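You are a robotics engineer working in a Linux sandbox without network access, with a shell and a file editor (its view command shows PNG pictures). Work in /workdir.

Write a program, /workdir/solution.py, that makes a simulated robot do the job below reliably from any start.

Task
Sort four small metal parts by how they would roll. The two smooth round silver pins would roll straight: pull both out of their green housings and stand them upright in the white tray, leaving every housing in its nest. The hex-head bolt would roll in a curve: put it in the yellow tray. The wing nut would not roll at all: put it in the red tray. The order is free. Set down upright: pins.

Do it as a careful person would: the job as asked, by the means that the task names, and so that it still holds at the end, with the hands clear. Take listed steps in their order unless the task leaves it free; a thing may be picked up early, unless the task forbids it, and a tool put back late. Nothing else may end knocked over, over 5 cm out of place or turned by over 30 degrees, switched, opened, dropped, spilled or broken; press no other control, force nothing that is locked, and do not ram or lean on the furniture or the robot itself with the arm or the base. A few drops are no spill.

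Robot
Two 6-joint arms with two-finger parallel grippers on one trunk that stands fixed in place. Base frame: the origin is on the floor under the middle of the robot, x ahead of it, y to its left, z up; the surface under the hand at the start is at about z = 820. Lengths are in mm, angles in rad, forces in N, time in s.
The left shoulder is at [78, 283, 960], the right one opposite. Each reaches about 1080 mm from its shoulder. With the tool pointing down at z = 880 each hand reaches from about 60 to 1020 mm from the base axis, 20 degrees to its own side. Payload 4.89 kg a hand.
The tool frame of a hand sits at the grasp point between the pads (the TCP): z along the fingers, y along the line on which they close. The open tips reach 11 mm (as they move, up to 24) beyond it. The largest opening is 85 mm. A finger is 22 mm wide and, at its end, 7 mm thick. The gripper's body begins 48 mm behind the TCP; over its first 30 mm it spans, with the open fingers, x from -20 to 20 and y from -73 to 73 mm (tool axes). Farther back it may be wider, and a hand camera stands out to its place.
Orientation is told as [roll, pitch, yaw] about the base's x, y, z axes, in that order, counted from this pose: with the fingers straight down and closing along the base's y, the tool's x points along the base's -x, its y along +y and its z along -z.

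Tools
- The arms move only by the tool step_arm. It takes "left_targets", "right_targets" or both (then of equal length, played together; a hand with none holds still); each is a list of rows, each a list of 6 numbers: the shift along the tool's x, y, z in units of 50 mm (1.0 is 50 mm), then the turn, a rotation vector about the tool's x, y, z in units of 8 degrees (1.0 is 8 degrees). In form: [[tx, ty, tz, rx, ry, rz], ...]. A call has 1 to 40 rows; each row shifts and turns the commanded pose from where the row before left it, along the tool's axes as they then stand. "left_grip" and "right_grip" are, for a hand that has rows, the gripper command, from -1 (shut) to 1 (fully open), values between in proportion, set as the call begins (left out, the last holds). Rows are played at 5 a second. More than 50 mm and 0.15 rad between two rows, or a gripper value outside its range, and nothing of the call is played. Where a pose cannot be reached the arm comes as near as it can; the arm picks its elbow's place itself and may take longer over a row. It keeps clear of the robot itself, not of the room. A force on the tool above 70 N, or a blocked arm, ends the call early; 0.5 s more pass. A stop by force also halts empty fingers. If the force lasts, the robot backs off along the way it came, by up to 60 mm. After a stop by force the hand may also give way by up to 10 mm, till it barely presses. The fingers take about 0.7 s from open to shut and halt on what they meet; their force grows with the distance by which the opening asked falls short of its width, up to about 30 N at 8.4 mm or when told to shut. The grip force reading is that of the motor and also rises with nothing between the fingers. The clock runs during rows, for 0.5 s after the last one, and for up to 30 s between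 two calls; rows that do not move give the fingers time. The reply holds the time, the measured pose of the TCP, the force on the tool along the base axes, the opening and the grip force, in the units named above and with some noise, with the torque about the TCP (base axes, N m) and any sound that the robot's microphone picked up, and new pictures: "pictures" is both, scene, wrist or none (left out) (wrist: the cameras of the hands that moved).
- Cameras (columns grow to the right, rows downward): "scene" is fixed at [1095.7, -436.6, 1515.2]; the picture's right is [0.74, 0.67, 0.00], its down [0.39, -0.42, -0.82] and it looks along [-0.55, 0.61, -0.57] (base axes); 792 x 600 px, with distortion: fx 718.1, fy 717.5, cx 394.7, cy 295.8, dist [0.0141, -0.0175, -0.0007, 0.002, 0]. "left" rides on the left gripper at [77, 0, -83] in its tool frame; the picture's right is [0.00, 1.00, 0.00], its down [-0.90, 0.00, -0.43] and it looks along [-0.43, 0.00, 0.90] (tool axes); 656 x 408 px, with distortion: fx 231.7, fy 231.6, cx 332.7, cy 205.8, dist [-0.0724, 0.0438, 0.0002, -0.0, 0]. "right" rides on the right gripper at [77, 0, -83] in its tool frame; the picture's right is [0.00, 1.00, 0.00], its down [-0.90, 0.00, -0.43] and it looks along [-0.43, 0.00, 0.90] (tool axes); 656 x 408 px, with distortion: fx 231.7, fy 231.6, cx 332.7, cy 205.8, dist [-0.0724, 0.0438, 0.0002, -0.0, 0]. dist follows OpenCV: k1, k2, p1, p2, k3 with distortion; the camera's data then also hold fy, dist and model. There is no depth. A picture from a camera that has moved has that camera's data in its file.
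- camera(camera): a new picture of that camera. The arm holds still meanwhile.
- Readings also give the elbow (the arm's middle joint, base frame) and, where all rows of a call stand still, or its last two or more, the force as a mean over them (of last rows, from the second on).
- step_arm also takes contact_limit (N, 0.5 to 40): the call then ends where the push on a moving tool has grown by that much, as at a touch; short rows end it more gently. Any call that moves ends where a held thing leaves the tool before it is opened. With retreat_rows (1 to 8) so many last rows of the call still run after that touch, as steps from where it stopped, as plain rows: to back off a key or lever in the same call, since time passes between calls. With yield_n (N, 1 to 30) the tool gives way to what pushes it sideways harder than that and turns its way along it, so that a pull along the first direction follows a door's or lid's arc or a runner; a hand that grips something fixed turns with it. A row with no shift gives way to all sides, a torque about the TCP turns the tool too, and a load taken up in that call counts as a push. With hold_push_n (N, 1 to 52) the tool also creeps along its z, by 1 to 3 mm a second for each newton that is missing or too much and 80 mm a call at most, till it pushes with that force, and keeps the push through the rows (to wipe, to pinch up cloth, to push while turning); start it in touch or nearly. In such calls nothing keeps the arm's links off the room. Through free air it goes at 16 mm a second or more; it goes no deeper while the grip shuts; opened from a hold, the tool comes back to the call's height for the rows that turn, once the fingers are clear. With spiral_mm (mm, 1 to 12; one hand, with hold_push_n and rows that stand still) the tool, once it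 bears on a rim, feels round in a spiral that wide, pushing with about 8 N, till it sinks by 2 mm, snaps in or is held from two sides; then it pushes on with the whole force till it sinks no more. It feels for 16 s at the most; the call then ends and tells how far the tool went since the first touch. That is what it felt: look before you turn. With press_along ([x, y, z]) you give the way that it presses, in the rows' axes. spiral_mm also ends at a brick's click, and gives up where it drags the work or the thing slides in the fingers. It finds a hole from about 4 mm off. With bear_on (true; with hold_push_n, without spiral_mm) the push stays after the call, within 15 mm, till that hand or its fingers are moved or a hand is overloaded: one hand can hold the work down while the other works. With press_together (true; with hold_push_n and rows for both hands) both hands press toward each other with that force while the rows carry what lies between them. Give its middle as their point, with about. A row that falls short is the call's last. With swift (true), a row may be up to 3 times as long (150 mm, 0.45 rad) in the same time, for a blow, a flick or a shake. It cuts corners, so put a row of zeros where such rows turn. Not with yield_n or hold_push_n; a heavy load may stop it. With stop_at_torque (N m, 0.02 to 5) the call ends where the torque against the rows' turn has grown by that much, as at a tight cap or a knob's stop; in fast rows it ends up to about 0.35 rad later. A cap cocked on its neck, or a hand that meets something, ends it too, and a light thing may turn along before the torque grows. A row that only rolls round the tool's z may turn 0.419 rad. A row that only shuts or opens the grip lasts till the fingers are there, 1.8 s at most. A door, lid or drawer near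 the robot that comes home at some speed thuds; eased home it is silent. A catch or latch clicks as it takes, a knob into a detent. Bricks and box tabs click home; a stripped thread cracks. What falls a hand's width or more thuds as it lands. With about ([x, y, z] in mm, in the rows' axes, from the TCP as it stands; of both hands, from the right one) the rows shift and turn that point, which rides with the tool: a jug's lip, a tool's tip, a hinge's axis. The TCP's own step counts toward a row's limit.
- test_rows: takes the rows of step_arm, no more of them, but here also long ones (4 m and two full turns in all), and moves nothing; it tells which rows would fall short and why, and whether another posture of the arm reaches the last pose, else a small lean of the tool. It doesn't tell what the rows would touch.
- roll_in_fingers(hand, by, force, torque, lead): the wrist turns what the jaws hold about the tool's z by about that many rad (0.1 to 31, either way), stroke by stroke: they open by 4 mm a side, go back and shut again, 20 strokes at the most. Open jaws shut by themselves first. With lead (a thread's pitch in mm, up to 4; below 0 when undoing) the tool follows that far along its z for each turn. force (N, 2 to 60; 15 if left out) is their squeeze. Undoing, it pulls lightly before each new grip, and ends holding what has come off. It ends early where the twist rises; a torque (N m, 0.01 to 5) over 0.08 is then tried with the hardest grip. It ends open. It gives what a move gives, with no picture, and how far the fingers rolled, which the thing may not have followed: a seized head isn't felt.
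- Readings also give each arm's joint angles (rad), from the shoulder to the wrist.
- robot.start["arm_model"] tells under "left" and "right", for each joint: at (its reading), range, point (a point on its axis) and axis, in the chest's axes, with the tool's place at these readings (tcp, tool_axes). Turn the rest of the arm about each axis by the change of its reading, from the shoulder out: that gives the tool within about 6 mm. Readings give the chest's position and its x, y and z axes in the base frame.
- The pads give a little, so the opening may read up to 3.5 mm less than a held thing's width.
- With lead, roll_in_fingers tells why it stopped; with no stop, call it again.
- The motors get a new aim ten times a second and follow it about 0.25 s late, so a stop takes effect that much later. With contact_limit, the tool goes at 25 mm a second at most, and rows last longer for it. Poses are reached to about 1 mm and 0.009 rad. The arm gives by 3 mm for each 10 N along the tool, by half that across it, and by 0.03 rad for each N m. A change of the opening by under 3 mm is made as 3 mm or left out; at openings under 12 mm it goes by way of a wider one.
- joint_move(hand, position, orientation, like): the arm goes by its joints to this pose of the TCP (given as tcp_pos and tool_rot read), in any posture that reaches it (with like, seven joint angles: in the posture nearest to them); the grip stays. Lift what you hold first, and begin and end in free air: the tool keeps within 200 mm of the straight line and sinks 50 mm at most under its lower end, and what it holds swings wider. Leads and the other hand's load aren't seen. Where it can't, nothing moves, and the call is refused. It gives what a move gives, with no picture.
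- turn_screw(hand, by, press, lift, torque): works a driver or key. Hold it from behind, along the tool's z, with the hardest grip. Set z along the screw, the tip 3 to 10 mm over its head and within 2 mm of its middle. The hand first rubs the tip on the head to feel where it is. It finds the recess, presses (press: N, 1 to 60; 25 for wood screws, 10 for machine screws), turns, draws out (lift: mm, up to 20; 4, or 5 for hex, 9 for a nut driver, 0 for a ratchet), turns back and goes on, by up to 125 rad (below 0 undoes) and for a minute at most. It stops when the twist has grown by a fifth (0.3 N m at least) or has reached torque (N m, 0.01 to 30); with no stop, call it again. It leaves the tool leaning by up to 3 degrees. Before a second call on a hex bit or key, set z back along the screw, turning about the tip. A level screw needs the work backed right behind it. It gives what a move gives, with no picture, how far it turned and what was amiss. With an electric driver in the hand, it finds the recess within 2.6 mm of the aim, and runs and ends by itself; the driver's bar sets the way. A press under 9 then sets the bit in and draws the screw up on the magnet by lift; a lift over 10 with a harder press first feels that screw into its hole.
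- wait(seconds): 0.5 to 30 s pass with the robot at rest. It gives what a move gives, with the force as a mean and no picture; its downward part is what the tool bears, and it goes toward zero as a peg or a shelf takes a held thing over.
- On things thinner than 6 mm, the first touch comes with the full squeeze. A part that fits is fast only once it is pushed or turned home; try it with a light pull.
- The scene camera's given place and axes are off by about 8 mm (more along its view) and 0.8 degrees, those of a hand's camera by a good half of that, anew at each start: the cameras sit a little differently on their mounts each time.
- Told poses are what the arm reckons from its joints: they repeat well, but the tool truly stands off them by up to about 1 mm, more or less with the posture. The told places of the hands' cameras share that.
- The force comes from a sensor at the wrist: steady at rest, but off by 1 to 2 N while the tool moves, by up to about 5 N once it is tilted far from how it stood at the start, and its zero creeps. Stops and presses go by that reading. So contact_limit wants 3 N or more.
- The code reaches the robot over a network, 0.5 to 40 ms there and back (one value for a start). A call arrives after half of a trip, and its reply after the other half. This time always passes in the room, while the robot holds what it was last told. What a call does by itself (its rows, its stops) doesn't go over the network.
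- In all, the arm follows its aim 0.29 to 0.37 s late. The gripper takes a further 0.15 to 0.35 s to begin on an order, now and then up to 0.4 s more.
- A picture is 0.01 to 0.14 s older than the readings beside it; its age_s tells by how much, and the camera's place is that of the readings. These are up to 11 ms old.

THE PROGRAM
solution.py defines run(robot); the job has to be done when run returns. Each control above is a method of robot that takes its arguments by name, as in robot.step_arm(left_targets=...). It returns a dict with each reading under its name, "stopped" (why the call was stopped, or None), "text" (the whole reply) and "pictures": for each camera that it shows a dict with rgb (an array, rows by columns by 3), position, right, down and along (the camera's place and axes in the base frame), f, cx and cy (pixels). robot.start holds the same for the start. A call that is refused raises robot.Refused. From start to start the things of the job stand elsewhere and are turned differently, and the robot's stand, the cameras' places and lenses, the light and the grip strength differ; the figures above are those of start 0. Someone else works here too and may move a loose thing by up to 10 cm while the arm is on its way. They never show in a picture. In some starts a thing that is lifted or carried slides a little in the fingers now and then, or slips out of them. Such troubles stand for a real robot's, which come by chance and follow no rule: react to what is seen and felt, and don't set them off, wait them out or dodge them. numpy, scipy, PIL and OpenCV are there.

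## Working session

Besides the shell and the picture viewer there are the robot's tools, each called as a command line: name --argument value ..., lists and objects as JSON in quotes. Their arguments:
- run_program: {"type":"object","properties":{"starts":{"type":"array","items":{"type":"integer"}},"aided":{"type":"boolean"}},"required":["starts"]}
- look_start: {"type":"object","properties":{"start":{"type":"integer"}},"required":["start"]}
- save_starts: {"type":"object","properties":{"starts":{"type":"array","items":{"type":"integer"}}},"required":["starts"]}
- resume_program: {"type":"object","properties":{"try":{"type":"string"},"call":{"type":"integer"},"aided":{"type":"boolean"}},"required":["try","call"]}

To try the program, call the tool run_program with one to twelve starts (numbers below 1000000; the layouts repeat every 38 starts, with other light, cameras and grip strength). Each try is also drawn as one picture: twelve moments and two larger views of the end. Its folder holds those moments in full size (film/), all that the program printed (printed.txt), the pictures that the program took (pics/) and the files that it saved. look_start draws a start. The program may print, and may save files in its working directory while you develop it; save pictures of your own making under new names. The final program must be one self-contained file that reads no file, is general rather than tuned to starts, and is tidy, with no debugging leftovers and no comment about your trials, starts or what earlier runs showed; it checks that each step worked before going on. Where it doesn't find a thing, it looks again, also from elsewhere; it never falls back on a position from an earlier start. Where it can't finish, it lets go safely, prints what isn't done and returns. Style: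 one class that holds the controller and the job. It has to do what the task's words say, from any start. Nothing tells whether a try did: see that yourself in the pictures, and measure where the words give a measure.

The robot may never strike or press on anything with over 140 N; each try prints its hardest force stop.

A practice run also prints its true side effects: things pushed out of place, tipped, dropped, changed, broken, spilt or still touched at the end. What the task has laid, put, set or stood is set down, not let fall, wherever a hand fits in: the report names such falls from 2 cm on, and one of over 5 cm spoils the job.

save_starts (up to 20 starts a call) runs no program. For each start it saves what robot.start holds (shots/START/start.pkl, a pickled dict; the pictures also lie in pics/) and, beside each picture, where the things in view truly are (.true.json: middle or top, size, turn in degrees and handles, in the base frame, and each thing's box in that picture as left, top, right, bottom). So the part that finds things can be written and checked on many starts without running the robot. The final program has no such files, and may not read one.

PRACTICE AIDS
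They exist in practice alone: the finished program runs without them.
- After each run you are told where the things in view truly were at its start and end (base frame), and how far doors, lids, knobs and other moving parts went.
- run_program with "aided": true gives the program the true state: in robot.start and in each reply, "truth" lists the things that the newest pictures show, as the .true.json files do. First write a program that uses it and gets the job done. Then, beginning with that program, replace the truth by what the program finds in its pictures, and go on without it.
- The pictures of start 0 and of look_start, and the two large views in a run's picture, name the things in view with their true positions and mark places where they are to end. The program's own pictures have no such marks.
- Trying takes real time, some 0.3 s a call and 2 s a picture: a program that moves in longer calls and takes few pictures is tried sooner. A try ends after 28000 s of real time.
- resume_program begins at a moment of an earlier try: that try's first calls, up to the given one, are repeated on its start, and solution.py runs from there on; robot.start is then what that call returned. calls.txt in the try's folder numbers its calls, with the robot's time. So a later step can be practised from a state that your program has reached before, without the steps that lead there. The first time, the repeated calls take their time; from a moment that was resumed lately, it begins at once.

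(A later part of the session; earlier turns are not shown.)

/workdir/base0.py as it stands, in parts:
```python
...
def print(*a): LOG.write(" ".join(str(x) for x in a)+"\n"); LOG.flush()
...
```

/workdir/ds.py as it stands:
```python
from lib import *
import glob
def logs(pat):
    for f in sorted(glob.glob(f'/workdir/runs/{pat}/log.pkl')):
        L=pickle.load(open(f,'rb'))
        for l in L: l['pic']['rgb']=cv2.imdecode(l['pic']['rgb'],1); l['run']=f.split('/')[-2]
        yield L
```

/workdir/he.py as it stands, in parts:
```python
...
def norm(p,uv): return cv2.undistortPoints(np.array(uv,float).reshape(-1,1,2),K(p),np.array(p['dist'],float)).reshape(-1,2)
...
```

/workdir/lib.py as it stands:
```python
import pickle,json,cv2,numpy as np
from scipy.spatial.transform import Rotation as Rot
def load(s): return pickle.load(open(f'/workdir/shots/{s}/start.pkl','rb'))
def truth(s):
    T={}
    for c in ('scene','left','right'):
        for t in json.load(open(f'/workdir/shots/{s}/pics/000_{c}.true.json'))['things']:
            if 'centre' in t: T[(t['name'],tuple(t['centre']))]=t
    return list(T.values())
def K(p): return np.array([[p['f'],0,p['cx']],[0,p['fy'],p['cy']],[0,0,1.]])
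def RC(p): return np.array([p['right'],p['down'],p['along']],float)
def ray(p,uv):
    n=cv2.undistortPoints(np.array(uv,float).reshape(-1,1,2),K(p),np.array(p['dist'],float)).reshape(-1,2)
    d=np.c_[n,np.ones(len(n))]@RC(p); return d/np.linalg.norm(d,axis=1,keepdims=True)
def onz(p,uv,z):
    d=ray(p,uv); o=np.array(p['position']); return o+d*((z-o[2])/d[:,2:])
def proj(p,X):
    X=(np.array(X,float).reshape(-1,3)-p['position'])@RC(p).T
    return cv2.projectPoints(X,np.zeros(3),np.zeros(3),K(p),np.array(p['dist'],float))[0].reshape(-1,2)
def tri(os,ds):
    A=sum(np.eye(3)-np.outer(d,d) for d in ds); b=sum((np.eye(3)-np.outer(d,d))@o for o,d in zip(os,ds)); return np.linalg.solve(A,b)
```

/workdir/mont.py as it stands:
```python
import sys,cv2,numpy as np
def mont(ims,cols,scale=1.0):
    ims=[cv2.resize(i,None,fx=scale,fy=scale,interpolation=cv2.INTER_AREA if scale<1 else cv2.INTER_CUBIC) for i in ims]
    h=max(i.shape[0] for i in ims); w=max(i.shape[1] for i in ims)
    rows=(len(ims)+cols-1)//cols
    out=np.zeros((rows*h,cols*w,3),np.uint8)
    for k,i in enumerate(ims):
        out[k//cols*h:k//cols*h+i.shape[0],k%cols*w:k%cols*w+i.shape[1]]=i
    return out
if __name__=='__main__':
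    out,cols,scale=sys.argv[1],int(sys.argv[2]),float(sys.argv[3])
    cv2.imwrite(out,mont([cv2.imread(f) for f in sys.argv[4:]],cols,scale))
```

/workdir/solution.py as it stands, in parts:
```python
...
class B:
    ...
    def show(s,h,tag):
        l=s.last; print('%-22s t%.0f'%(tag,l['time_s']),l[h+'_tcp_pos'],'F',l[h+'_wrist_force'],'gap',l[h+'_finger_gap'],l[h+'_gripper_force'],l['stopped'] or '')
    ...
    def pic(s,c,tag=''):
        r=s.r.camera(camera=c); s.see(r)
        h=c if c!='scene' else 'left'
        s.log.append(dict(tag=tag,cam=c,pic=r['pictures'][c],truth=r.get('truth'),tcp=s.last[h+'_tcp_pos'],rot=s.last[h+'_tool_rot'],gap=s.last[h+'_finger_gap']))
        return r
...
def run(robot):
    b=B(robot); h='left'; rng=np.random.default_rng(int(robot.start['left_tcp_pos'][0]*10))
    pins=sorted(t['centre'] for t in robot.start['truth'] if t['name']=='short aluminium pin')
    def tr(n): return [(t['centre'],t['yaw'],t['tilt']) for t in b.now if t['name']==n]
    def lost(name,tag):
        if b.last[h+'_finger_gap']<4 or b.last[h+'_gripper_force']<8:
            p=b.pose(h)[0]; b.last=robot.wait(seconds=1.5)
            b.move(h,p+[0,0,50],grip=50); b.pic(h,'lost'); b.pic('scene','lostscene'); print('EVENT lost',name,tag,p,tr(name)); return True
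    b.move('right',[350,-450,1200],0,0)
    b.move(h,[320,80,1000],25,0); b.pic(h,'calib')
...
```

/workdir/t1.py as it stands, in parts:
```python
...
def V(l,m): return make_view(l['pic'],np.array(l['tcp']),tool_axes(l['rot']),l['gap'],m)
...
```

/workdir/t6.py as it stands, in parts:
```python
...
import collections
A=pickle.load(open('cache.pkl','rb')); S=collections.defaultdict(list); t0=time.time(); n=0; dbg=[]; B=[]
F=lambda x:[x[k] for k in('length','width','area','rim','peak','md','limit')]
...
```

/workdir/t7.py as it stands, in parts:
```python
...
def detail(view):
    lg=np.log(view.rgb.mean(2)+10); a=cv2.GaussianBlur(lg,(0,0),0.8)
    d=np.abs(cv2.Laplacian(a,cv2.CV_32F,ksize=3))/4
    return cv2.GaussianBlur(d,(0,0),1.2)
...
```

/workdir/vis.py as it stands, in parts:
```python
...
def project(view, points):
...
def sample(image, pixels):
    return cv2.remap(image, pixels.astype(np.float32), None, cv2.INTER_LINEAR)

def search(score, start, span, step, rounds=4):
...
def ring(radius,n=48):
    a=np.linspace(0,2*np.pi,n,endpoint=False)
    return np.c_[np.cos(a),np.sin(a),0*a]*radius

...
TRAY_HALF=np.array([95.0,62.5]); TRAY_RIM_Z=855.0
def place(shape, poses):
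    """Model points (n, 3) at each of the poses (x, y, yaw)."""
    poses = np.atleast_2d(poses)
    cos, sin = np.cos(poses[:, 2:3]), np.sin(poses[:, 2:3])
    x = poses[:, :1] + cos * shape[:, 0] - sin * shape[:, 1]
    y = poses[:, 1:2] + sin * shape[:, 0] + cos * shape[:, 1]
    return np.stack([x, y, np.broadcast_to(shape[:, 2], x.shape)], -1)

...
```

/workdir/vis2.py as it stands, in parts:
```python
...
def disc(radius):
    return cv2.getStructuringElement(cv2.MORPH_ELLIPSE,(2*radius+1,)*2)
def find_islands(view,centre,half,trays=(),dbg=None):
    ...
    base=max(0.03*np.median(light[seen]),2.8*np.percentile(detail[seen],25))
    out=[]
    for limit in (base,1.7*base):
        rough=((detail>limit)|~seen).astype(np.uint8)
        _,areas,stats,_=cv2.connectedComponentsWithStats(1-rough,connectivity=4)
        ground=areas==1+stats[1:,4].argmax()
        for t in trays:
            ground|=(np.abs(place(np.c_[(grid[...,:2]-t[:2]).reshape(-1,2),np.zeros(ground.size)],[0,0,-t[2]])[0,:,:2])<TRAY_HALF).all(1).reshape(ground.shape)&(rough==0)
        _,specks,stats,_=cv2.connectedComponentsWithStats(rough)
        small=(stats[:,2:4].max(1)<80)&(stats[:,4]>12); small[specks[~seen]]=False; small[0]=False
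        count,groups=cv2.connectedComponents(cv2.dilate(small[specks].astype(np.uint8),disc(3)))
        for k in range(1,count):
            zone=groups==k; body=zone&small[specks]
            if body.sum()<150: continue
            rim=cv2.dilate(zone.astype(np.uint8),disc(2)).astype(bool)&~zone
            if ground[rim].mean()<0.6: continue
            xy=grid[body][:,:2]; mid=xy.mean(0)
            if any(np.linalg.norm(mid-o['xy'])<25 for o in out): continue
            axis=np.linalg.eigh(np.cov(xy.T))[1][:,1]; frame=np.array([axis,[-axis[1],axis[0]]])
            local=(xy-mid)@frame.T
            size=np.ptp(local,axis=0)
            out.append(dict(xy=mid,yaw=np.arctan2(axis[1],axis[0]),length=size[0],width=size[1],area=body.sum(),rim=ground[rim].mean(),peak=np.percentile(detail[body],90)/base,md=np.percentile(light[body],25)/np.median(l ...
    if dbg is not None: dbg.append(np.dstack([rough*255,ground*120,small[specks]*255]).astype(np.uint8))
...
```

```bash
cd /workdir && python - <<'E'
s=open('vis2.py').read()
old=s[s.index("    out=[]"):s.index("        _,specks,stats")]
new='''    out=[]
    smooth=cv2.morphologyEx(((detail<base)&seen).astype(np.uint8),cv2.MORPH_OPEN,disc(3))
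    _,areas,stats,_=cv2.connectedComponentsWithStats(smooth,connectivity=4)
    if len(stats)<2: return []
    ground=areas==1+stats[1:,4].argmax()
    for t in trays:
        ground|=(np.abs(place(np.c_[(grid[...,:2]-t[:2]).reshape(-1,2),np.zeros(ground.size)],[0,0,-t[2]])[0,:,:2])<TRAY_HALF).all(1).reshape(ground.shape)&(smooth>0)
    for limit in (base,1.7*base):
        rough=((detail>limit)|~seen).astype(np.uint8)
'''
s=s.replace(old,new).replace("if body.sum()<150: continue","if body.sum()<200 or np.percentile(detail[body],90)<2.7*base: continue").replace("rim=cv2.dilate(zone.astype(np.uint8),disc(2))","rim=cv2.dilate(zone.astype(np.uint8),disc(4))")
open('vis2.py','w').write(s)
E
python t6.py | cut -c1-150 | grep -v '\.\.'
```

```text
start16 surveyA [ 552. -372.] [ 34.6  14.6 357.    0.7   3.8   0.9   1.7]
start16 surveyA [439. 161.] [ 63.5  23.5 909.    0.8   4.3   1.    1.7]
start18 bolt1 [606. 308.] [ 48.1  15.  300.    0.8   5.3   1.1   1. ]
start18 bolt1 [604. 279.] [ 77.8  23.3 742.    0.8   5.6   0.8   1.7]
start2 bolt0 [ 532. -173.] [ 65.6  13.5 486.    0.8   4.7   1.1   1. ]
start2 bolt1 [507. -93.] [ 117.9   55.4 1203.     0.9    5.     1.     1.7]
start4 wing nut0 [517.  99.] [ 63.2  36.3 784.    1.    5.8   1.    1. ]
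start4 wing nut1 [518. 100.] [ 62.7  43.8 629.    1.    3.8   0.9   1. ]
start11 lost [497.  36.] [ 56.8  21.5 632.    0.9   4.    0.9   1. ]
start12 bolt1 [510. 282.] [ 51.8  18.5 339.    1.    6.9   0.9   1. ]
start14 surveyA [ 596. -405.] [ 65.8  34.1 778.    0.7   3.    1.    1. ]
start14 wing nut0 [338. 113.] [ 26.5  14.3 248.    1.    3.5   0.8   1. ]
start14 lost [339. 113.] [ 27.6  17.5 290.    1.    4.3   0.9   1. ]
start21 bolt1 [506.  56.] [ 47.6  21.4 740.    0.7   9.7   0.8   1.7]
start21 bolt1 [505.  55.] [ 56.4  20.7 755.    0.7   9.4   0.8   1.7]
start22 surveyA [ 538. -365.] [ 32.9  12.1 264.    0.6   3.1   0.9   1.7]
start3 wing nut1 [501.  56.] [ 70.   11.1 540.    0.7   5.    0.9   1.7]
start3 bolt1 [525. 277.] [ 48.   18.3 569.    1.    3.9   0.8   1. ]
start5 surveyA [ 468. -208.] [ 34.1  16.8 358.    0.6   3.1   0.9   1.7]
start5 bolt1 [510. 228.] [ 22.4  18.9 295.    0.6   8.    0.9   1. ]
start5 lost [509. 232.] [ 39.4  16.9 282.    1.    4.5   0.9   1. ]
start5 bolt0 [512. 228.] [ 36.9  29.  591.    1.    7.9   0.9   1. ]
start9 wing nut1 [ 509. -142.] [  74.9   30.6 1590.     0.9    6.9    1.     1.7]
0.08711362315947752 23 166
```

```bash
cd /workdir && cat > vis3.py <<'E'
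from vis import *
PIN_RADIUS,PIN_LENGTH=12.5,48.0
UP=np.array([0,0,1.])
NESTS=np.array([[x,y,0] for x in(-100,0,100) for y in(-80,0,80)],float)
def unit(v): return v/(np.linalg.norm(v,axis=-1,keepdims=True)+1e-9)
def fit_rack(view):
    green=np.clip((view.rgb[...,1]-view.rgb[...,0])/(view.rgb[...,1]+20)/0.4,0,1)*(view.rgb[...,1]>view.rgb[...,2])
    green=cv2.GaussianBlur(green.astype(np.float32),(0,0),1)
    def score(poses,inner=ring(16,12)+[0,0,905],outer=ring(42,12)+[0,0,893]):
        v=[]
        for r in (inner,outer):
            px=project(view,place((NESTS[:,None]+r).reshape(-1,3),poses)); v.append(sample(green,px)*sample(view.clear,px))
        return (v[0]-v[1]).mean(1)
    pose,_=search(score,[880,50,0],[150,300,0],[10,10,1],1)
    return search(score,pose,[8,8,0.04],[2,2,0.01],3)
def edges(view):
    img=cv2.GaussianBlur(np.sqrt(view.rgb+20),(0,0),0.7)
    dx,dy=cv2.Sobel(img,cv2.CV_32F,1,0),cv2.Sobel(img,cv2.CV_32F,0,1)
    xx,yy,xy=(cv2.GaussianBlur(p.mean(2),(0,0),0.6) for p in(dx*dx,dy*dy,dx*dy))
    power=xx+yy
    scale=power*0.5+0.7*cv2.GaussianBlur(power,(0,0),2.5)+3*np.percentile(power,25)
    return np.dstack([xx-yy,2*xy])*(view.clear/scale)[...,None]
def outline(eye,centres,axes,length=PIN_LENGTH):
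    """points and tangents (n,k,3)"""
    c,a=centres[:,None],axes[:,None]
    to_eye=eye-c
    a=a*np.where((a*to_eye).sum(-1,keepdims=True)<0,-1,1)
    side=unit(np.cross(a,to_eye+1e-3)); front=np.cross(side,a)
    near=np.linspace(0,2*np.pi,24,endpoint=False)[:,None]; far=np.linspace(0.2,np.pi-0.2,8)[:,None]
    along=np.linspace(-0.45,0.45,10)[:,None]*length
    P=[c+a*s*length/2+PIN_RADIUS*(side*np.cos(t)+front*np.sin(t)) for s,t in((1,near),(-1,far))]
    T=[front*np.cos(t)-side*np.sin(t) for t in(near,far)]
    for s in(-1,1): P.append(c+a*along+s*PIN_RADIUS*side); T.append(a+0*along)
    return np.concatenate(P,1),np.concatenate(T,1)
def edge_fit(view,P,T):
    px=project(view,P); d=unit(project(view,P+T*0.3)-px)
    e=sample(view.edges,px)
    return e[...,0]*(d[...,1]**2-d[...,0]**2)-e[...,1]*2*d[...,0]*d[...,1]
def fit_top(view,xy,z,span=4):
    r=ring(PIN_RADIUS,36); t=np.cross(UP,r)
    return search(lambda p:edge_fit(view,p[:,None]+r,t/12).mean(1),[*xy,z],[span,span,0],[1,1,1],3)
E
cat > t8.py <<'E'
from t1 import *
from vis3 import *
A=pickle.load(open('cache.pkl','rb')); 
import collections; S=collections.defaultdict(list)
for L in A:
    s=int(L[0]['run'].split('start')[1]); pins=np.array(sorted(t['centre'] for t in truth(s) if 'alum' in t['name']))
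    for l in L:
        tag=l['tag']; v=V(l,l['M'])
        if s==21 and tag not in('surveyB',): continue
        if tag in('surveyB','rack'):
            p,sc=fit_rack(v); S[tag].append([sc,*(p[:2]-pins[0,:2]+[0,80]),np.degrees(p[2])])
            v.edges=edges(v); N=place(NESTS,p)[0]; f=[fit_top(v,n[:2],935) for n in N]
            S[tag+' tops'].append([x[1] for x in f])
        if tag[:3]=='pin' and tag[4:] in('_40','_0'):
            v.edges=edges(v); p=pins[int(tag[3])]; c,sc=fit_top(v,p[:2],935,8); S[tag].append([sc,*(c-p)[:2]])
        if tag[:3]=='pin' and tag[4:] in('_done',):
            v.edges=edges(v)
            for t in l['truth']:
                if 'alum' in t['name'] and t['centre'][2]<860:
                    c,sc=fit_top(v,t['centre'][:2],872,10); S['stood'].append([sc,*(c-t['centre'])[:2]])
                    c,sc=fit_top(v,np.add(t['centre'][:2],[0,30]),872,10); S['nothing'].append([sc])
        if tag[:3]=='pin' and tag[4:] in('_held',):
            v.edges=edges(v); p=pins[int(tag[3])]
for k,v in S.items(): v=np.array(v); print(k,len(v),' '.join('%.2f..%.2f'%z for z in zip(v.min(0),v.max(0))))
E
python t8.py
```

```text
surveyB 18 0.18..0.84 -129.00..1.00 -6.00..0.50 -1.00..1.72
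surveyB tops 18 0.04..0.68 0.03..0.71 0.00..0.52 0.00..0.52 0.00..0.96 0.00..1.05 0.00..0.29 0.00..0.29 0.00..0.92
rack 17 0.89..0.94 -3.50..2.50 -2.00..2.00 0.29..1.58
rack tops 17 0.24..0.31 0.40..0.96 0.53..1.09 0.18..0.34 0.09..0.23 0.79..1.01 0.00..0.16 0.00..0.33 0.97..1.10
pin0_40 6 1.09..1.18 0.25..1.75 0.00..2.00
pin0_0 6 1.03..1.12 0.50..1.50 0.00..1.75
stood 46 0.75..1.11 -1.75..2.25 -1.25..2.25
nothing 46 0.09..0.35
pin1_40 6 1.08..1.18 0.25..1.50 -0.25..2.00
pin1_0 6 1.02..1.13 0.50..1.25 -0.25..2.00
```

```bash
cd /workdir && python - <<'E'
from lib import *
np.set_printoptions(precision=2,suppress=True,linewidth=160)
m=load(0)['arm_model']['left']
for k in ('at','range','point','axis','tcp','tool_axes'): print(k,np.array(m[k]).tolist())
for s in range(38):
    T=truth(s); g=lambda n:[t for t in T if t['name']==n]
    p=sorted(t['centre'] for t in g('short aluminium pin'))[0]
    o='%2d pin %d %d'%(s,p[0],p[1])
    for n,dy in(('pass tray',-124),('hold tray',16),('reject tray',-264)):
        t=g(n)
        if t:
            c=t[0]['centre']; a=(t[0]['yaw']+180)%180-90
            if abs(c[0]-p[0]+281)+abs(c[1]-p[1]-dy)+abs(a)>4: o+=' %s(%d,%d,%d)'%(n[0],c[0]-p[0]+281,c[1]-p[1]-dy,a)
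    print(o,end=' | ' if s%2==0 else '\n')
E
```

```text
at [-0.12846, -0.25569, 0.0, 1.60727, 1.35176, 1.57115, -0.12863]
range [[-2.96706, 2.96706], [-1.65806, 1.95477], [0.0, 0.0], [0.03491, 2.86234], [-1.15192, 4.76475], [-2.96706, 2.96706], [-3.05433, 3.05433]]
point [[60.0, 420.0, 0.0], [77.7, 283.1, 0.0], [77.7, 283.1, 0.0], [-45.7, 399.3, 411.2], [333.8, 448.3, 496.5], [350.0, 322.3, 496.5], [449.2, 335.2, 396.5]]
axis [[0.0, 0.0, -1.0], [-0.1281, 0.9918, 0.0], [0.0, 0.0, 0.0], [-0.1281, 0.9918, 0.0], [0.1281, -0.9918, 0.0], [0.9918, 0.1281, 0.0003], [-0.0003, -0.0003, 1.0]]
tcp [449.3, 335.2, 254.5]
tool_axes [[-1.0, 0.0002, -0.0003], [0.0002, 1.0, 0.0003], [0.0003, 0.0003, -1.0]]
 0 pin 871 179 h(-59,13,-3) |  1 pin 871 29
 2 pin 871 179 |  3 pin 871 179
 4 pin 871 129 |  5 pin 871 129 r(-37,-6,-3)
 6 pin 871 129 h(18,22,0) |  7 pin 871 129
 8 pin 871 129 r(27,-1,1) |  9 pin 871 129
10 pin 871 129 | 11 pin 871 179
12 pin 871 179 | 13 pin 871 229
14 pin 871 129 h(-92,6,-3) | 15 pin 871 79
16 pin 871 129 h(-67,20,-15) | 17 pin 871 129
18 pin 921 179 | 19 pin 871 179 h(-19,13,-9)
20 pin 871 79 | 21 pin 871 179
22 pin 871 129 | 23 pin 871 129
24 pin 871 179 | 25 pin 871 179
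26 pin 871 79 | 27 pin 871 129
28 pin 871 129 | 29 pin 871 79 h(-24,25,0)
30 pin 871 129 h(-152,65,-77) | 31 pin 871 129
32 pin 871 129 | 33 pin 871 129
34 pin 871 129 | 35 pin 871 129
36 pin 871 129 | 37 pin 871 79
```

```bash
cd /workdir && cat > main.py <<'E'
"""Sort two pins, a hex bolt and a wing nut into their trays with the left hand and its camera.

Lengths are in mm and angles in rad, in the base frame. A flat pose is (x, y, yaw).
"""
from types import SimpleNamespace

import cv2
import numpy as np
from scipy.spatial.transform import Rotation

UP = np.array([0.0, 0.0, 1.0])
TOOL_DOWN = np.diag([-1.0, 1.0, -1.0])
FULL_OPENING = 85.0
TOUCH_FORCE = 6.0
ATTEMPTS = 6

TABLE_Z = 820.0
TRAY_HALF = np.array([95.0, 62.5])
TRAY_FLOOR_Z, TRAY_RIM_Z = 824.0, 855.0
TRAY_COLOURS = ("white", "yellow", "red")
PARTS = {
    "wing nut": SimpleNamespace(tray="red", lengths=(27, 52)),
    "bolt": SimpleNamespace(tray="yellow", lengths=(54, 85)),
}

PIN_COUNT, PIN_RADIUS, PIN_LENGTH = 2, 12.5, 48.0
NESTS = np.array([[x, y, 0.0] for x in (-100, 0, 100) for y in (-80, 0, 80)])
NEST_Z, FLANGE_Z, COLLAR_Z = 887.0, 892.0, 907.0
# The hand leans outward and to the left: it reaches farther and the forearm clears the camera post.
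LEAN = np.radians(40)
OUTWARD = np.array([np.cos(np.radians(25)), np.sin(np.radians(25)), 0.0])


# ---------------------------------------------------------------- geometry

def unit(vectors):
    return vectors / (np.linalg.norm(vectors, axis=-1, keepdims=True) + 1e-9)


def at(point, z):
    return np.array([point[0], point[1], z], float)


def flat_distance(a, b):
    return float(np.hypot(a[0] - b[0], a[1] - b[1]))


def ring(radius, count):
    angles = np.linspace(0, 2 * np.pi, count, endpoint=False)
    return radius * np.c_[np.cos(angles), np.sin(angles), np.zeros(count)]


def place(shape, poses):
    """The points of a shape (n, 3) at each of the flat poses (m, 3), as (m, n, 3)."""
    poses = np.atleast_2d(poses)
    cos, sin = np.cos(poses[:, 2:]), np.sin(poses[:, 2:])
    x = poses[:, :1] + cos * shape[:, 0] - sin * shape[:, 1]
    y = poses[:, 1:2] + sin * shape[:, 0] + cos * shape[:, 1]
    return np.stack([x, y, np.broadcast_to(shape[:, 2], x.shape)], -1)


def outside_tray(tray, points):
    """How far points lie outside a tray's rim, seen from above; negative inside."""
    cos, sin = np.cos(tray[2]), np.sin(tray[2])
    local = (np.asarray(points)[..., :2] - tray[:2]) @ [[cos, -sin], [sin, cos]]
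    return (np.abs(local) - TRAY_HALF).max(-1)


def tool_axes(roll=0.0, pitch=0.0, yaw=0.0):
    return Rotation.from_euler("xyz", [roll, pitch, yaw]).as_matrix() @ TOOL_DOWN


def tool_angles(axes):
    return Rotation.from_matrix(axes @ TOOL_DOWN).as_euler("xyz")


def leaning_axes(axis=UP, toward=OUTWARD, lean=LEAN):
    """Tool axes that lean from a pin's axis toward a direction, the camera over the pin's top."""
    x = axis * np.sin(lean) + toward * np.cos(lean)
    z = toward * np.sin(lean) - axis * np.cos(lean)
    return np.stack([x, np.cross(z, x), z], -1)


def tip_reach(gap):
    """How far the finger tips stand beyond the TCP; they swing on 55 mm links."""
    return np.sqrt(55.0 ** 2 - (gap / 2 - 7.0) ** 2) - 31.0


def search(score, start, span, step, rounds=3):
    """Maximise a vectorised score on ever finer grids; gives the best parameters and score."""
    best, span, step = (np.array(v, float) for v in (start, span, step))
    for _ in range(rounds):
        ticks = [np.arange(-round(a / b), round(a / b) + 1) * b for a, b in zip(span, step)]
        trials = best + np.stack(np.meshgrid(*ticks), -1).reshape(-1, len(best))
        values = np.concatenate([score(trials[i:i + 4000]) for i in range(0, len(trials), 4000)])
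        best, span, step = trials[values.argmax()], np.minimum(span, step), step / 2
    return best, float(values.max())


# ---------------------------------------------------------------- camera

def blur(image, sigma):
    return cv2.GaussianBlur(image, (0, 0), sigma)


def disc(radius):
    return cv2.getStructuringElement(cv2.MORPH_ELLIPSE, (2 * radius + 1, 2 * radius + 1))


def sample(image, pixels):
    return cv2.remap(image, pixels.astype(np.float32), None, cv2.INTER_LINEAR)


def project(view, points):
    local = (points - view.eye) @ view.frame.T
    flat = local[..., :2] / np.maximum(local[..., 2:], 1.0)
    x, y = flat[..., 0], flat[..., 1]
    k1, k2, p1, p2, k3 = view.dist
    r2 = np.minimum(x * x + y * y, 4.0)
    bent = flat * (1 + r2 * (k1 + r2 * (k2 + r2 * k3)))[..., None]
    bent[..., 0] += 2 * p1 * x * y + p2 * (r2 + 2 * x * x)
    bent[..., 1] += 2 * p2 * x * y + p1 * (r2 + 2 * y * y)
    return np.clip(bent * view.focal + view.centre, -5000, 5000)


def level_grid(view, centre, half, z, cell):
    """The points of a level grid round a centre, and their pixels."""
    xs, ys = (np.arange(c - h, c + h + cell, cell) for c, h in zip(centre, np.broadcast_to(half, 2)))
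    grid = np.stack([*np.meshgrid(xs, ys), np.full((len(ys), len(xs)), z)], -1)
    return grid, project(view, grid)


def make_view(picture, tcp, axes, gap, mount):
    """A hand picture with its corrected camera, where it is clear of the fingers, and its edges."""
    frame = np.array([picture["right"], picture["down"], picture["along"]], float)
    view = SimpleNamespace(
        rgb=np.asarray(picture["rgb"], np.float32),
        eye=np.asarray(picture["position"], float) + mount[:3] @ frame,
        frame=Rotation.from_euler("z", mount[3]).as_matrix() @ frame,
        focal=np.array([picture["f"], picture["fy"]]),
        centre=np.array([picture["cx"], picture["cy"]]),
        dist=np.asarray(picture["dist"], float), tcp=tcp, axes=axes, gap=gap)
    view.clear = np.ones(view.rgb.shape[:2], np.float32)
    reach, inner = tip_reach(gap), gap / 2 - 1.5
    pad = [(13, y, z) for y in (inner, inner + 18) for z in (reach - 45, reach + 1.5)]
    links = [(20, inner, reach - 42), (20, inner + 34, reach - 42), (20, inner, -70), (20, 76, -70)]
    body = [(22, y, z) for y in (0, 40) for z in (-47, -70)]
    for side in (-1, 1):
        for corners in (pad, links, body):
            box = np.array([[x * face, y * side, z] for x, y, z in corners for face in (-1, 1)])
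            hull = cv2.convexHull(project(view, tcp + box @ axes.T).astype(np.int32))
            cv2.fillConvexPoly(view.clear, hull, 0.0)
    view.edges = edge_directions(view.rgb) * view.clear[..., None]
    return view


def edge_directions(rgb):
    """Each pixel's edge as a vector at twice its normal's angle, about 1 long at any contrast."""
    image = blur(np.sqrt(rgb + 20), 0.7)
    dx, dy = cv2.Sobel(image, cv2.CV_32F, 1, 0), cv2.Sobel(image, cv2.CV_32F, 0, 1)
    xx, yy, xy = (blur(product.mean(2), 0.6) for product in (dx * dx, dy * dy, dx * dy))
    power = xx + yy
    scale = 0.5 * power + 0.7 * blur(power, 2.5) + 3 * np.percentile(power, 25) + 1e-6
    return np.dstack([xx - yy, 2 * xy]) / scale[..., None]


def edge_support(view, points, tangents):
    """How well the picture's edges run along an outline at each of its points."""
    pixels = project(view, points)
    along = unit(project(view, points + 0.3 * tangents) - pixels)
    edges, x, y = sample(view.edges, pixels), along[..., 0], along[..., 1]
    return edges[..., 0] * (y * y - x * x) - edges[..., 1] * 2 * x * y


def fit_mount(view):
    """The camera's shift and twist on its mount, from the outline of the open finger tips."""
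    y = view.gap / 2
    edges = [([10, y + t, 9.5], [0, 0, 1]) for t in np.linspace(1, 6, 10)]
    edges += [([t, y, 11], [0, -1, 0]) for t in np.linspace(-8, 8, 10)]
    edges += [([-11, y, 9.5 - t], [0, -1, 0]) for t in np.linspace(3, 22, 10)]
    points, normals = (np.array(v, float) for v in zip(*edges))
    points, normals = (np.vstack([v, v * [1, -1, 1]]) @ view.axes.T for v in (points, normals))
    points += view.tcp
    local = (points - view.eye) @ view.frame.T
    out = 1.2 * unit(project(view, points + normals) - project(view, points))
    light = blur(view.rgb.max(2), 0.8)

    def score(mounts):
        turns = Rotation.from_euler("z", mounts[:, 3:]).as_matrix()
        moved = (local - mounts[:, None, :3]) @ turns.transpose(0, 2, 1)
        pixels = project(view, view.eye + moved @ view.frame)
        return np.tanh((sample(light, pixels + out) - sample(light, pixels - out)) / 80).mean(1)

    mount, _ = search(score, [0, 0, 0, 0], [12, 12, 12, 0], [0.8, 0.8, 3, 1], 1)
    return search(score, mount, [0.8, 0.8, 3, 0.02], [0.4, 0.4, 1, 0.01], 5)


# ---------------------------------------------------------------- trays and loose parts

def tint(rgb, colour):
    red, green, blue = np.moveaxis(rgb, -1, 0)
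    if colour == "red":
        return red - np.maximum(green, blue)
    return np.minimum(red, green) - blue if colour == "yellow" else rgb.min(-1)


def colour_of(rgb):
    colour = max(("red", "yellow"), key=lambda name: tint(rgb, name))
    return colour if tint(rgb, colour) > 0.3 * rgb.max() else "white"


def tray_outline(grow, z=TRAY_RIM_Z):
    """16 points along each of a tray's four sides, so far outside its rim."""
    (long, short), t = TRAY_HALF + grow, np.linspace(-1, 1, 16)
    sides = [np.c_[t * (long - 15), np.full(16, side * short)] for side in (-1, 1)]
    sides += [np.c_[np.full(16, side * long), t * (short - 15)] for side in (-1, 1)]
    return np.c_[np.vstack(sides), np.full(64, z)]


def fit_tray(view, colour, guess, hidden=0.0):
    """Fit a tray's rim near a guess; a side that is out of sight scores as given by hidden."""
    shade = blur(tint(view.rgb, colour), 0.6)

    def score(poses):
        inner, outer = (project(view, place(tray_outline(grow), poses)) for grow in (-1.5, 3.0))
        seen = (sample(view.clear, inner) * sample(view.clear, outer)).reshape(-1, 4, 16)
        step = np.tanh((sample(shade, inner) - sample(shade, outer)) / 20).reshape(-1, 4, 16)
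        sides = ((step * seen).sum(2) + 2 * hidden) / (seen.sum(2) + 2)
        return np.sort(sides, axis=1) @ [0.3, 0.3, 0.2, 0.2]

    pose, value = search(score, guess, [4, 4, 0.03], [2, 2, 0.015])
    pixels = project(view, place(tray_outline(-35.0, TRAY_FLOOR_Z), pose))
    floor = sample(view.rgb, pixels)[sample(view.clear, pixels) > 0.99]
    return pose, value if len(floor) > 10 and colour_of(np.median(floor, 0)) == colour else 0.0


def find_tray(view, colour):
    """The flat pose of the tray of this colour if its whole rim is in the picture, else None."""
    cell = 3.0
    grid, pixels = level_grid(view, (560, view.eye[1]), (300, 520), TRAY_RIM_Z, cell)
    shade = sample(blur(tint(view.rgb, colour), 0.6), pixels)
    seen = cv2.erode(sample(view.clear, pixels), disc(2))
    slopes = np.dstack([cv2.Sobel(shade, cv2.CV_32F, *order) / 4 * seen for order in ((1, 0), (0, 1))])
    slopes /= np.linalg.norm(slopes, axis=2, keepdims=True) + 15
    guesses = []
    for yaw in np.radians(np.arange(-90, 90, 3)):
        inner, outer = (place(tray_outline(grow), [0, 0, yaw])[0, :, :2] for grow in (-1.5, 3.0))
        pattern = np.zeros((81, 81, 2), np.float32)
        columns, rows = np.round((inner + outer) / 2 / cell).astype(int).T + 40
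        pattern[rows, columns] = inner - outer
        match = cv2.matchTemplate(slopes, pattern, cv2.TM_CCORR)
        for _ in range(3):
            _, value, _, (column, row) = cv2.minMaxLoc(match)
            guesses.append((value, *grid[row + 40, column + 40, :2], yaw))
            cv2.circle(match, (column, row), 12, 0.0, -1)
    fits = [fit_tray(view, colour, guess[1:]) for guess in sorted(guesses, reverse=True)[:20]]
    pose, value = max(fits, key=lambda fit: fit[1])
    return pose if value > 0.68 else None


def find_islands(view, trays, half):
    """Small things on the bare table or a tray's floor: patches of fine detail in a smooth ground.

    Gives the flat pose of each, its yaw along its length, and that length.
    """
    light = blur(np.sqrt(view.rgb.mean(2) + 20), 0.8)
    detail = blur(np.abs(cv2.Laplacian(light, cv2.CV_32F, ksize=3)), 1.2)
    grid, pixels = level_grid(view, view.tcp[:2], half, TABLE_Z + 9, 1.0)
    detail, light, seen = sample(detail, pixels), sample(light, pixels), sample(view.clear, pixels) > 0.99
    noise = max(0.03 * np.median(light[seen]), 2.8 * np.percentile(detail[seen], 25))
    smooth = cv2.morphologyEx(((detail < noise) & seen).astype(np.uint8), cv2.MORPH_OPEN, disc(3))
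    _, areas, stats, _ = cv2.connectedComponentsWithStats(smooth, connectivity=4)
    ground = areas == 1 + stats[1:, cv2.CC_STAT_AREA].argmax()
    walls = np.zeros(seen.shape, np.uint8)
    for tray in trays:
        ground |= (outside_tray(tray, grid) < 0) & (smooth > 0)
        top, foot = (place(tray_outline(*level), tray)[0] for level in ((0.0,), (-10.0, TABLE_Z)))
        top = view.eye + (top - view.eye) * (grid[0, 0, 2] - view.eye[2]) / (TRAY_RIM_Z - view.eye[2])
        foot = view.eye + (foot - view.eye) * (grid[0, 0, 2] - view.eye[2]) / (TABLE_Z - view.eye[2])
        rim, base = (cv2.convexHull((v - grid[0, 0])[:, :2].astype(np.int32)) for v in (top, foot))
        shell = cv2.fillConvexPoly(np.zeros_like(walls), cv2.convexHull(np.vstack([rim, base])), 1)
        walls |= cv2.polylines(cv2.fillConvexPoly(shell, rim, 0), [rim], True, 1, 5)
    walls = cv2.dilate(walls, disc(4)) > 0
    islands = []
    for limit in (noise, 1.7 * noise):
        rough = (((detail > limit) & ~walls) | ~seen).astype(np.uint8)
        _, specks, stats, _ = cv2.connectedComponentsWithStats(rough)
        small = (stats[:, 2:4].max(1) < 80) & (stats[:, cv2.CC_STAT_AREA] > 12)
        small[specks[~seen]] = False
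        count, groups = cv2.connectedComponents(cv2.dilate(small[specks].astype(np.uint8), disc(3)))
        for label in range(1, count):
            zone = groups == label
            body = zone & small[specks]
            if body.sum() < 200 or np.percentile(detail[body], 90) < 2.7 * noise:
                continue
            shore = (cv2.dilate(zone.astype(np.uint8), disc(4)) > 0) & ~zone
            points = grid[body][:, :2]
            centre = points.mean(0)
            across, along = np.linalg.eigh(np.cov(points.T))[1].T
            if (ground[shore].sum() > max(0.65 * (shore & ~walls).sum(), 0.3 * shore.sum())
                    and 10 < np.ptp(points @ across) < 35
                    and all(flat_distance(centre, pose) > 25 for pose, _ in islands)):
                yaw = (np.arctan2(along[1], along[0]) + np.pi / 2) % np.pi - np.pi / 2
                islands.append((np.array([*centre, yaw]), np.ptp(points @ along)))
    return islands


# ---------------------------------------------------------------- rack and pins

def green_share(view):
    red, green, blue = np.moveaxis(view.rgb, -1, 0)
    share = np.clip(2.5 * (green - red) / (green + 20), 0, 1) * (green > blue) * view.clear
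    return blur(share, 1.0)


def find_rack(view):
    """The flat pose of the middle of the nine green housings, or None."""
    green = green_share(view)
    collars, gaps = ((NESTS[:, None] + ring(radius, 12) + z * UP).reshape(-1, 3)
                     for radius, z in ((16, COLLAR_Z - 2), (42, FLANGE_Z)))

    def score(poses):
        on, off = (sample(green, project(view, place(points, poses))) for points in (collars, gaps))
        return (on - off).mean(1)

    pose, _ = search(score, [view.eye[0] + 150, view.eye[1], 0], [200, 250, 0], [10, 10, 1], 1)
    pose, value = search(score, pose, [8, 8, 0.04], [2, 2, 0.01])
    return pose if value > 0.72 else None


def fit_top(views, guess, span):
    """Fit the round top of an upright pin near a guess; gives its middle and its support."""
    circle = ring(PIN_RADIUS, 36)
    tangents = unit(np.cross(UP, circle))

    def score(tops):
        return np.min([edge_support(view, tops[:, None] + circle, tangents).mean(1) for view in views], 0)

    return search(score, guess, [span, span, 0], [1, 1, 1])


# ---------------------------------------------------------------- controller and job

class Sorter:
    def __init__(self, robot):
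        self.robot = robot
        self.reading = robot.start
        self.mount = np.zeros(4)
        self.gripping = False
        self.trays = {}
        self.rack = None
        self.stood = []

    # ------------------------------------------------------------ the arm

    @property
    def tcp(self):
        return np.array(self.reading["left_tcp_pos"], float)

    @property
    def axes(self):
        return tool_axes(*self.reading["left_tool_rot"])

    @property
    def gap(self):
        return self.reading["left_finger_gap"]

    def play(self, hand, position, axes, step, **options):
        """Go straight from the measured pose to a new one; tells whether nothing stopped the way."""
        shift = position - np.array(self.reading[f"{hand}_tcp_pos"])
        start, end = np.array(self.reading[f"{hand}_tool_rot"]), tool_angles(axes)
        count = int(np.ceil(max(np.linalg.norm(shift) / step, np.linalg.norm(end - start) / 0.12, 1)))
        frames = [tool_axes(*angles) for angles in np.linspace(start, end, count + 1)]
        rows = [np.r_[shift / count @ a / 50, Rotation.from_matrix(a.T @ b).as_rotvec() / np.radians(8)]
                for a, b in zip(frames, frames[1:])]
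        for first in range(0, count, 40):
            options[f"{hand}_targets"] = np.array(rows[first:first + 40]).tolist()
            self.reading = self.robot.step_arm(**options)
            if self.reading["stopped"]:
                return False
        return True

    def move(self, position, axes=None, step=35.0, opening=None):
        """Move through free air, and check that the hand arrives with whatever it held."""
        axes = self.axes if axes is None else axes
        options = {} if opening is None else {"left_grip": 2 * opening / FULL_OPENING - 1}
        for _ in range(3):
            free = self.play("left", position, axes, step, **options)
            self.check_grip()
            if not free:
                raise RuntimeError(self.reading["stopped"])
            if np.linalg.norm(self.tcp - position) < 2.5:
                return
        raise RuntimeError("the hand does not reach its place")

    def feel(self, position):
        """Move gently until something is touched; tells how far short of the position that was."""
        free = self.play("left", position, self.axes, 35.0, contact_limit=TOUCH_FORCE)
        return 0.0 if free else float(np.linalg.norm(self.tcp - position))

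    def set_fingers(self, opening):
        self.reading = self.robot.step_arm(left_targets=[[0.0] * 6], left_grip=2 * opening / FULL_OPENING - 1)

    def holds(self):
        if self.gripping and self.reading["left_gripper_force"] < 8:
            self.reading = self.robot.wait(seconds=1.0)
        return self.gripping and self.gap > 2 and self.reading["left_gripper_force"] >= 8

    def check_grip(self):
        if self.gripping and not self.holds():
            raise RuntimeError("the fingers are empty")

    def grip(self):
        self.set_fingers(0.0)
        self.gripping = True
        self.check_grip()

    def release(self):
        width = self.gap
        self.gripping = False
        self.set_fingers(min(width + 20, FULL_OPENING))
        if self.gap < min(width + 10, FULL_OPENING - 5):
            raise RuntimeError("the fingers do not open")

    def set_down(self, z):
        """Lower the held thing until it is borne, which should be with the TCP near z, and let go."""
        for _ in range(2):
            short = self.feel(at(self.tcp, z - 12))
            self.check_grip()
            if 0 < short < 24:
                return self.release()
        raise RuntimeError("there is no support at the height expected")

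    def withdraw(self):
        """Set down whatever is still held right where the hand is, and rise clear of everything."""
        if self.holds():
            self.feel(at(self.tcp, TABLE_Z + 15))
            self.release()
        self.gripping = False
        self.move(at(self.tcp, max(self.tcp[2], 990)))

    def attempt(self, job, *arguments):
        """Run a step until it has worked, withdrawing after each failure."""
        for _ in range(ATTEMPTS):
            try:
                return job(*arguments)
            except RuntimeError as trouble:
                print(f"{job.__name__} {' '.join(arguments)}: {trouble}")
                self.withdraw()
            except LookupError as missing:
                print(missing)
                break

    # ------------------------------------------------------------ looking

    def look(self):
        picture = self.robot.camera(camera="left")["pictures"]["left"]
        return make_view(picture, self.tcp, self.axes, self.gap, self.mount)

    def look_from(self, position, axes):
        """Rise first, go over, and take a picture with the fingers wide open."""
        if self.tcp[2] < position[2] - 30:
            self.move(at(self.tcp, position[2]))
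        self.move(position, axes, opening=None if self.gripping else FULL_OPENING)
        return self.look()

    def prepare(self):
        """Park the right hand, and measure how the left camera sits on its mount."""
        if not self.play("right", np.array([350.0, -450.0, 1200.0]), tool_axes(), 35.0):
            raise RuntimeError("the right hand cannot be parked")
        fits = []
        for y in (80, -60, 200):
            fits.append(fit_mount(self.look_from(np.array([320.0, y, 1000.0]), tool_axes(pitch=0.44))))
            if fits[-1][1] > 0.4:
                break
        self.mount = max(fits, key=lambda fit: fit[1])[0]

    def find_trays(self):
        found = {}
        for x, y in ((560, 30), (470, 130), (580, -100), (450, -100), (560, 130)):
            view = self.look_from(np.array([x, y, 1120.0]), tool_axes())
            for colour in TRAY_COLOURS:
                pose = found[colour] if colour in found else find_tray(view, colour)
                if pose is not None:
                    found[colour] = pose
            self.trays.update(found)
            if len(found) == len(TRAY_COLOURS):
                return
        raise LookupError("a tray was not found")

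    def check_tray(self, colour):
        """See from close by that a tray still stands where it did, or else find it anew."""
        if fit_tray(self.look(), colour, self.trays[colour], hidden=0.6)[1] < 0.5:
            self.find_trays()

    def tray_row(self):
        return np.median(list(self.trays.values()), 0)

    def tray_under(self, point):
        return next((colour for colour, tray in self.trays.items() if outside_tray(tray, point) < 0), None)

    def spot_part(self, name, view, half=160):
        """The part's flat pose if the view shows it in a tray or on the open table before them."""
        shortest, longest = PARTS[name].lengths
        front = self.tray_row()[0] - TRAY_HALF[0] + 10
        poses = [pose for pose, length in find_islands(view, self.trays.values(), half)
                 if shortest < length < longest and (pose[0] < front or self.tray_under(pose))]
        return min(poses, key=lambda pose: flat_distance(pose, view.tcp), default=None)

    def look_into(self, colour):
        return self.look_from(at(self.trays[colour], 970) + [30, 0, 0], tool_axes())

    # ------------------------------------------------------------ bolt and wing nut

    def find_part(self, name):
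        """Look over the table and into the trays; gives the part's pose, confirmed from close by."""
        places = [(470, 50, 1080), (430, 270, 1000), (430, -170, 1000), (430, 50, 1000)]
        places += [(tray[0] + 50, tray[1], 1000) for tray in self.trays.values()]
        places += [(330, y, 950) for y in (-250, -50, 150, 350)]
        for position in places:
            view = self.look_from(np.array(position, float), tool_axes(pitch=0.26 * (position[0] < 500)))
            pose = self.spot_part(name, view, (300, 450))
            if pose is not None:
                pose = self.spot_part(name, self.look_from(at(pose, 940), tool_axes()))
            if pose is not None:
                return pose
        raise LookupError(f"the {name} was not found")

    def hover_over(self, name, pose):
        """Come down over a part, following it until it is seen to lie still below the fingers."""
        for _ in range(5):
            self.move(at(pose, 930), tool_axes(yaw=pose[2]), opening=40.0)
            if self.feel(at(pose, 890)):
                raise RuntimeError("something is in the way")
            seen = self.spot_part(name, self.look())
            if seen is None:
                seen = self.spot_part(name, self.look_from(at(pose, 960), tool_axes()))
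            elif flat_distance(seen, pose) < 8 and abs(np.sin(seen[2] - pose[2])) < 0.2:
                return seen
            if seen is None:
                break
            pose = seen
        raise RuntimeError("it is no longer where it was")

    def sort_part(self, name):
        colour = PARTS[name].tray
        pose = self.hover_over(name, self.find_part(name))
        yaw = self.reading["left_tool_rot"][2]
        self.move(at(pose, 885), tool_axes(yaw=yaw + np.arctan(np.tan(pose[2] - yaw))))
        floor = TRAY_FLOOR_Z if self.tray_under(pose) else TABLE_Z
        if self.feel(at(pose, floor + 26)) > 4:
            raise RuntimeError("a finger landed on something")
        self.grip()
        self.move(at(pose, TRAY_RIM_Z + 33), step=20.0)
        self.move(at(self.trays[colour], TRAY_RIM_Z + 33), tool_axes(yaw=self.trays[colour][2]), 25.0)
        self.check_tray(colour)
        self.move(at(self.trays[colour], self.tcp[2]), tool_axes(yaw=self.trays[colour][2]), 25.0)
        self.move(at(self.tcp, TRAY_RIM_Z + 30), step=25.0)
        self.set_down(TRAY_FLOOR_Z + 26)
        if not self.is_sorted(name):
            raise RuntimeError("it is not in its tray")

    def is_sorted(self, name):
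        pose = self.spot_part(name, self.look_into(PARTS[name].tray))
        return pose is not None and self.tray_under(pose) == PARTS[name].tray

    # ------------------------------------------------------------ pins

    def find_rack(self):
        for shift in ((100, 40), (100, -60), (160, 0), (40, 0)):
            self.move(at(self.tray_row(), 1030) - [60, 0, 0], leaning_axes())
            self.rack = find_rack(self.look_from(at(self.tray_row()[:2] + shift, 1050), leaning_axes()))
            if self.rack is not None:
                return
        raise LookupError("the green housings were not found")

    def rack_views(self):
        return [self.look_from(at(self.rack[:2] + shift, 1030), leaning_axes())
                for shift in ((-310, -60), (-170, 30), (-70, -110))]

    def pins_in_housings(self, views):
        fits = [fit_top(views[1:], at(nest, NEST_Z + PIN_LENGTH), 5) for nest in place(NESTS, self.rack)[0]]
        return [top for top, support in fits if support > 0.55]

    def stand_pin(self):
        tops = self.pins_in_housings(self.rack_views())
        if not tops:
            raise LookupError("no pin was found")
        top = tops[0]
        offset = 14 * UP - 15.6 * leaning_axes()[:, 2] - 24 * UP
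        self.move(top + offset + 50 * UP, leaning_axes(), opening=50.0)
        top, support = fit_top([self.look()], top, 8)
        if support < 0.55:
            raise RuntimeError("it is no longer where it was")
        self.move(top + offset + 25 * UP, leaning_axes())
        if self.feel(top + offset) > 3:
            raise RuntimeError("a finger landed on something")
        self.grip()
        self.move(self.tcp + 32 * UP, step=10.0)
        spot = place(np.array([[30.0 - 60 * len(self.stood), 0, TRAY_FLOOR_Z + PIN_LENGTH]]), self.trays["white"])[0, 0]
        self.move(at(spot + offset, self.tcp[2]), step=25.0)
        self.check_tray("white")
        self.move(spot + offset + 18 * UP, step=20.0)
        self.set_down((spot + offset)[2])
        self.move(spot + offset + 85 * UP)
        top, support = fit_top([self.look()], spot, 12)
        if support < 0.55:
            raise RuntimeError("it does not stand")
        self.stood.append(top)

    # ------------------------------------------------------------ the job

    def run(self):
        self.prepare()
        self.find_trays()
        for name in PARTS:
            self.attempt(self.sort_part, name)
        self.find_rack()
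        for _ in range(PIN_COUNT):
            self.attempt(self.stand_pin)
        self.withdraw()


def run(robot):
    Sorter(robot).run()
E
cat > tail.py <<'E'


# ======== dev only
import pickle as _pk, time as _tm, sys as _sys
_LOG=open('log.txt','w'); _V=[]
np.set_printoptions(precision=1,suppress=True,linewidth=200)
def log(*a): _LOG.write(' '.join(str(x) for x in a)+'\n'); _LOG.flush()
def _wrap(name,show):
    f=globals()[name]
    def g(*a,**k):
        r=f(*a,**k)
        if _sys._getframe(1).f_code.co_name!='find_tray': log('   ',name,show(a,r))
        return r
    globals()[name]=g
_wrap('fit_mount',lambda a,r:(r[0],round(r[1],2)))
_wrap('fit_tray',lambda a,r:(a[1],r[0],round(r[1],2)))
_wrap('find_tray',lambda a,r:(a[1],r))
_wrap('find_islands',lambda a,r:[(p[:2],round(np.degrees(p[2])),round(l)) for p,l in r])
_wrap('find_rack',lambda a,r:r)
_wrap('fit_top',lambda a,r:(r[0],round(r[1],2)))
class Dev(Sorter):
    def look(self):
        r=self.robot.camera(camera='left'); pic=r['pictures']['left']
        who='/'.join(_sys._getframe(k).f_code.co_name for k in (2,1))
        _V.append(dict(tag=who,pic=dict(pic,rgb=cv2.imencode('.png',np.ascontiguousarray(pic['rgb']))[1]),tcp=self.tcp,rot=self.reading['left_tool_rot'],gap=self.gap,M=self.mount,truth=r.get('truth'),trays=dict(self.trays),rack=self.rack))
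        self.truth=r.get('truth') or []
        log('LOOK',len(_V)-1,who,[(t['name'][-4:],t['centre'],t['yaw'],t['tilt']) for t in self.truth if t['name'] in('bolt','wing nut','short aluminium pin')])
        return make_view(pic,self.tcp,self.axes,self.gap,self.mount)
    def play(self,hand,position,axes,step,**o):
        r=super().play(hand,position,axes,step,**o); l=self.reading
        log('t%.0f'%l['time_s'],_sys._getframe(1).f_code.co_name,position,np.degrees(tool_angles(axes)).round(),'err',np.array(l[hand+'_tcp_pos'])-position,'F',l[hand+'_wrist_force'],'gap',self.gap,l['left_gripper_force'],(l['stopped'] or '')[:90])
        return r
def run(robot):
    d=Dev(robot)
    try: JOB(d)
    finally: _pk.dump(_V,open('log.pkl','wb'))
def JOB(d): d.run()
E
cat main.py tail.py > solution.py
cat > t9.py <<'E'
import pickle,numpy as np,collections,time
from main import *
A=pickle.load(open('cache.pkl','rb')); S=collections.defaultdict(list); B=[]
np.set_printoptions(precision=1,suppress=True)
for L in A:
    TR={}
    for l in L:
        for t in l['truth'] or []:
            if 'tray' in t['name'] and 'centre' in t: TR[t['name']]=np.array([*t['centre'][:2],np.radians(t['yaw']+90)])
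    front=np.median([t[0] for t in TR.values()])-85
    for l in L:
        tag=l['tag']
        if l['cam']!='left': continue
        v=make_view(l['pic'],np.array(l['tcp']),tool_axes(*l['rot']),l['gap'],l['M'])
        if tag=='calib': S['mount'].append([fit_mount(make_view(l['pic'],np.array(l['tcp']),tool_axes(*l['rot']),l['gap'],np.zeros(4)))[1]])
        if tag not in('surveyA','calib','bolt0','bolt1','wing nut0','wing nut1','boltdone','wing nutdone','lost'): continue
        f=[x for x in find_islands(v,TR.values(),(300,450) if tag in('surveyA','calib') else 160) if x[0][0]<front or min(outside_tray(t,x[0]) for t in TR.values())<0]
        T=[t for t in l['truth'] if t['name'] in('bolt','wing nut') and t['centre'][2]>800]
        for p,n in f:
            if all(flat_distance(p,t['centre'])>15 for t in T): B.append((l['run'][4:],tag,p,round(n)))
        for t in T:
            name=t['name']; c=np.array(t['centre'])
            if tag not in('surveyA','calib',name+'0',name+'1',name+'done'): continue
            if sample(v.clear,project(v,(ring(25,12)+c)[None])).min()<1 and flat_distance(c,l['tcp'])>10: continue
            good=[x for x in f if flat_distance(x[0],c)<15]
            if not good: print('MISS',l['run'],tag,name,c); continue
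            S[name].append([good[0][1]])
for b in B: print(*b)
for k,v in S.items(): print(k,np.min(v),np.max(v))
E
python t9.py
```

```text
start13 wing nut0 [364.7 193.8  -0.3] 39
start13 bolt1 [501.3 337.3  -1.2] 60
start14 wing nut0 [334.9 117.8  -0.5] 40
start17 surveyA [503.6  69.1   1.2] 50
start22 wing nut0 [509.  -54.9  -0.4] 41
start5 surveyA [499.9 -52.5  -1.2] 50
start7 surveyA [502.   60.4   1.3] 73
bolt 56.13896820897389 83.18072465814566
wing nut 30.444075928492055 46.03709188694404
mount 0.5644365549087524 0.7258338332176208
```

```bash
cd /workdir && python - <<'E'
s=open('main.py').read()
s=s.replace("""    noise = max(0.03""","""    seen[[0, -1]] = seen[:, [0, -1]] = False
    noise = max(0.03""")
open('main.py','w').write(s)
E
cat > t10.py <<'E'
import pickle,numpy as np,cv2
from main import *
from mont import mont
A=pickle.load(open('cache.pkl','rb')); ims=[]
for r,tag,p in (('13','bolt1',(501,337)),('17','surveyA',(503,69)),('22','wing nut0',(509,-55)),('5','surveyA',(500,-52)),('7','surveyA',(502,60))):
    L=[L for L in A if L[0]['run']=='005_start'+r][0]; l=[l for l in L if l['tag']==tag][0]
    v=make_view(l['pic'],np.array(l['tcp']),tool_axes(*l['rot']),l['gap'],l['M'])
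    g,px=level_grid(v,p,60,829,0.4); ims.append(sample(v.rgb,px)[...,::-1].astype(np.uint8))
cv2.imwrite('v/m1.png',mont(ims,5,1))
E
python t10.py
```

```text
(no output)
```

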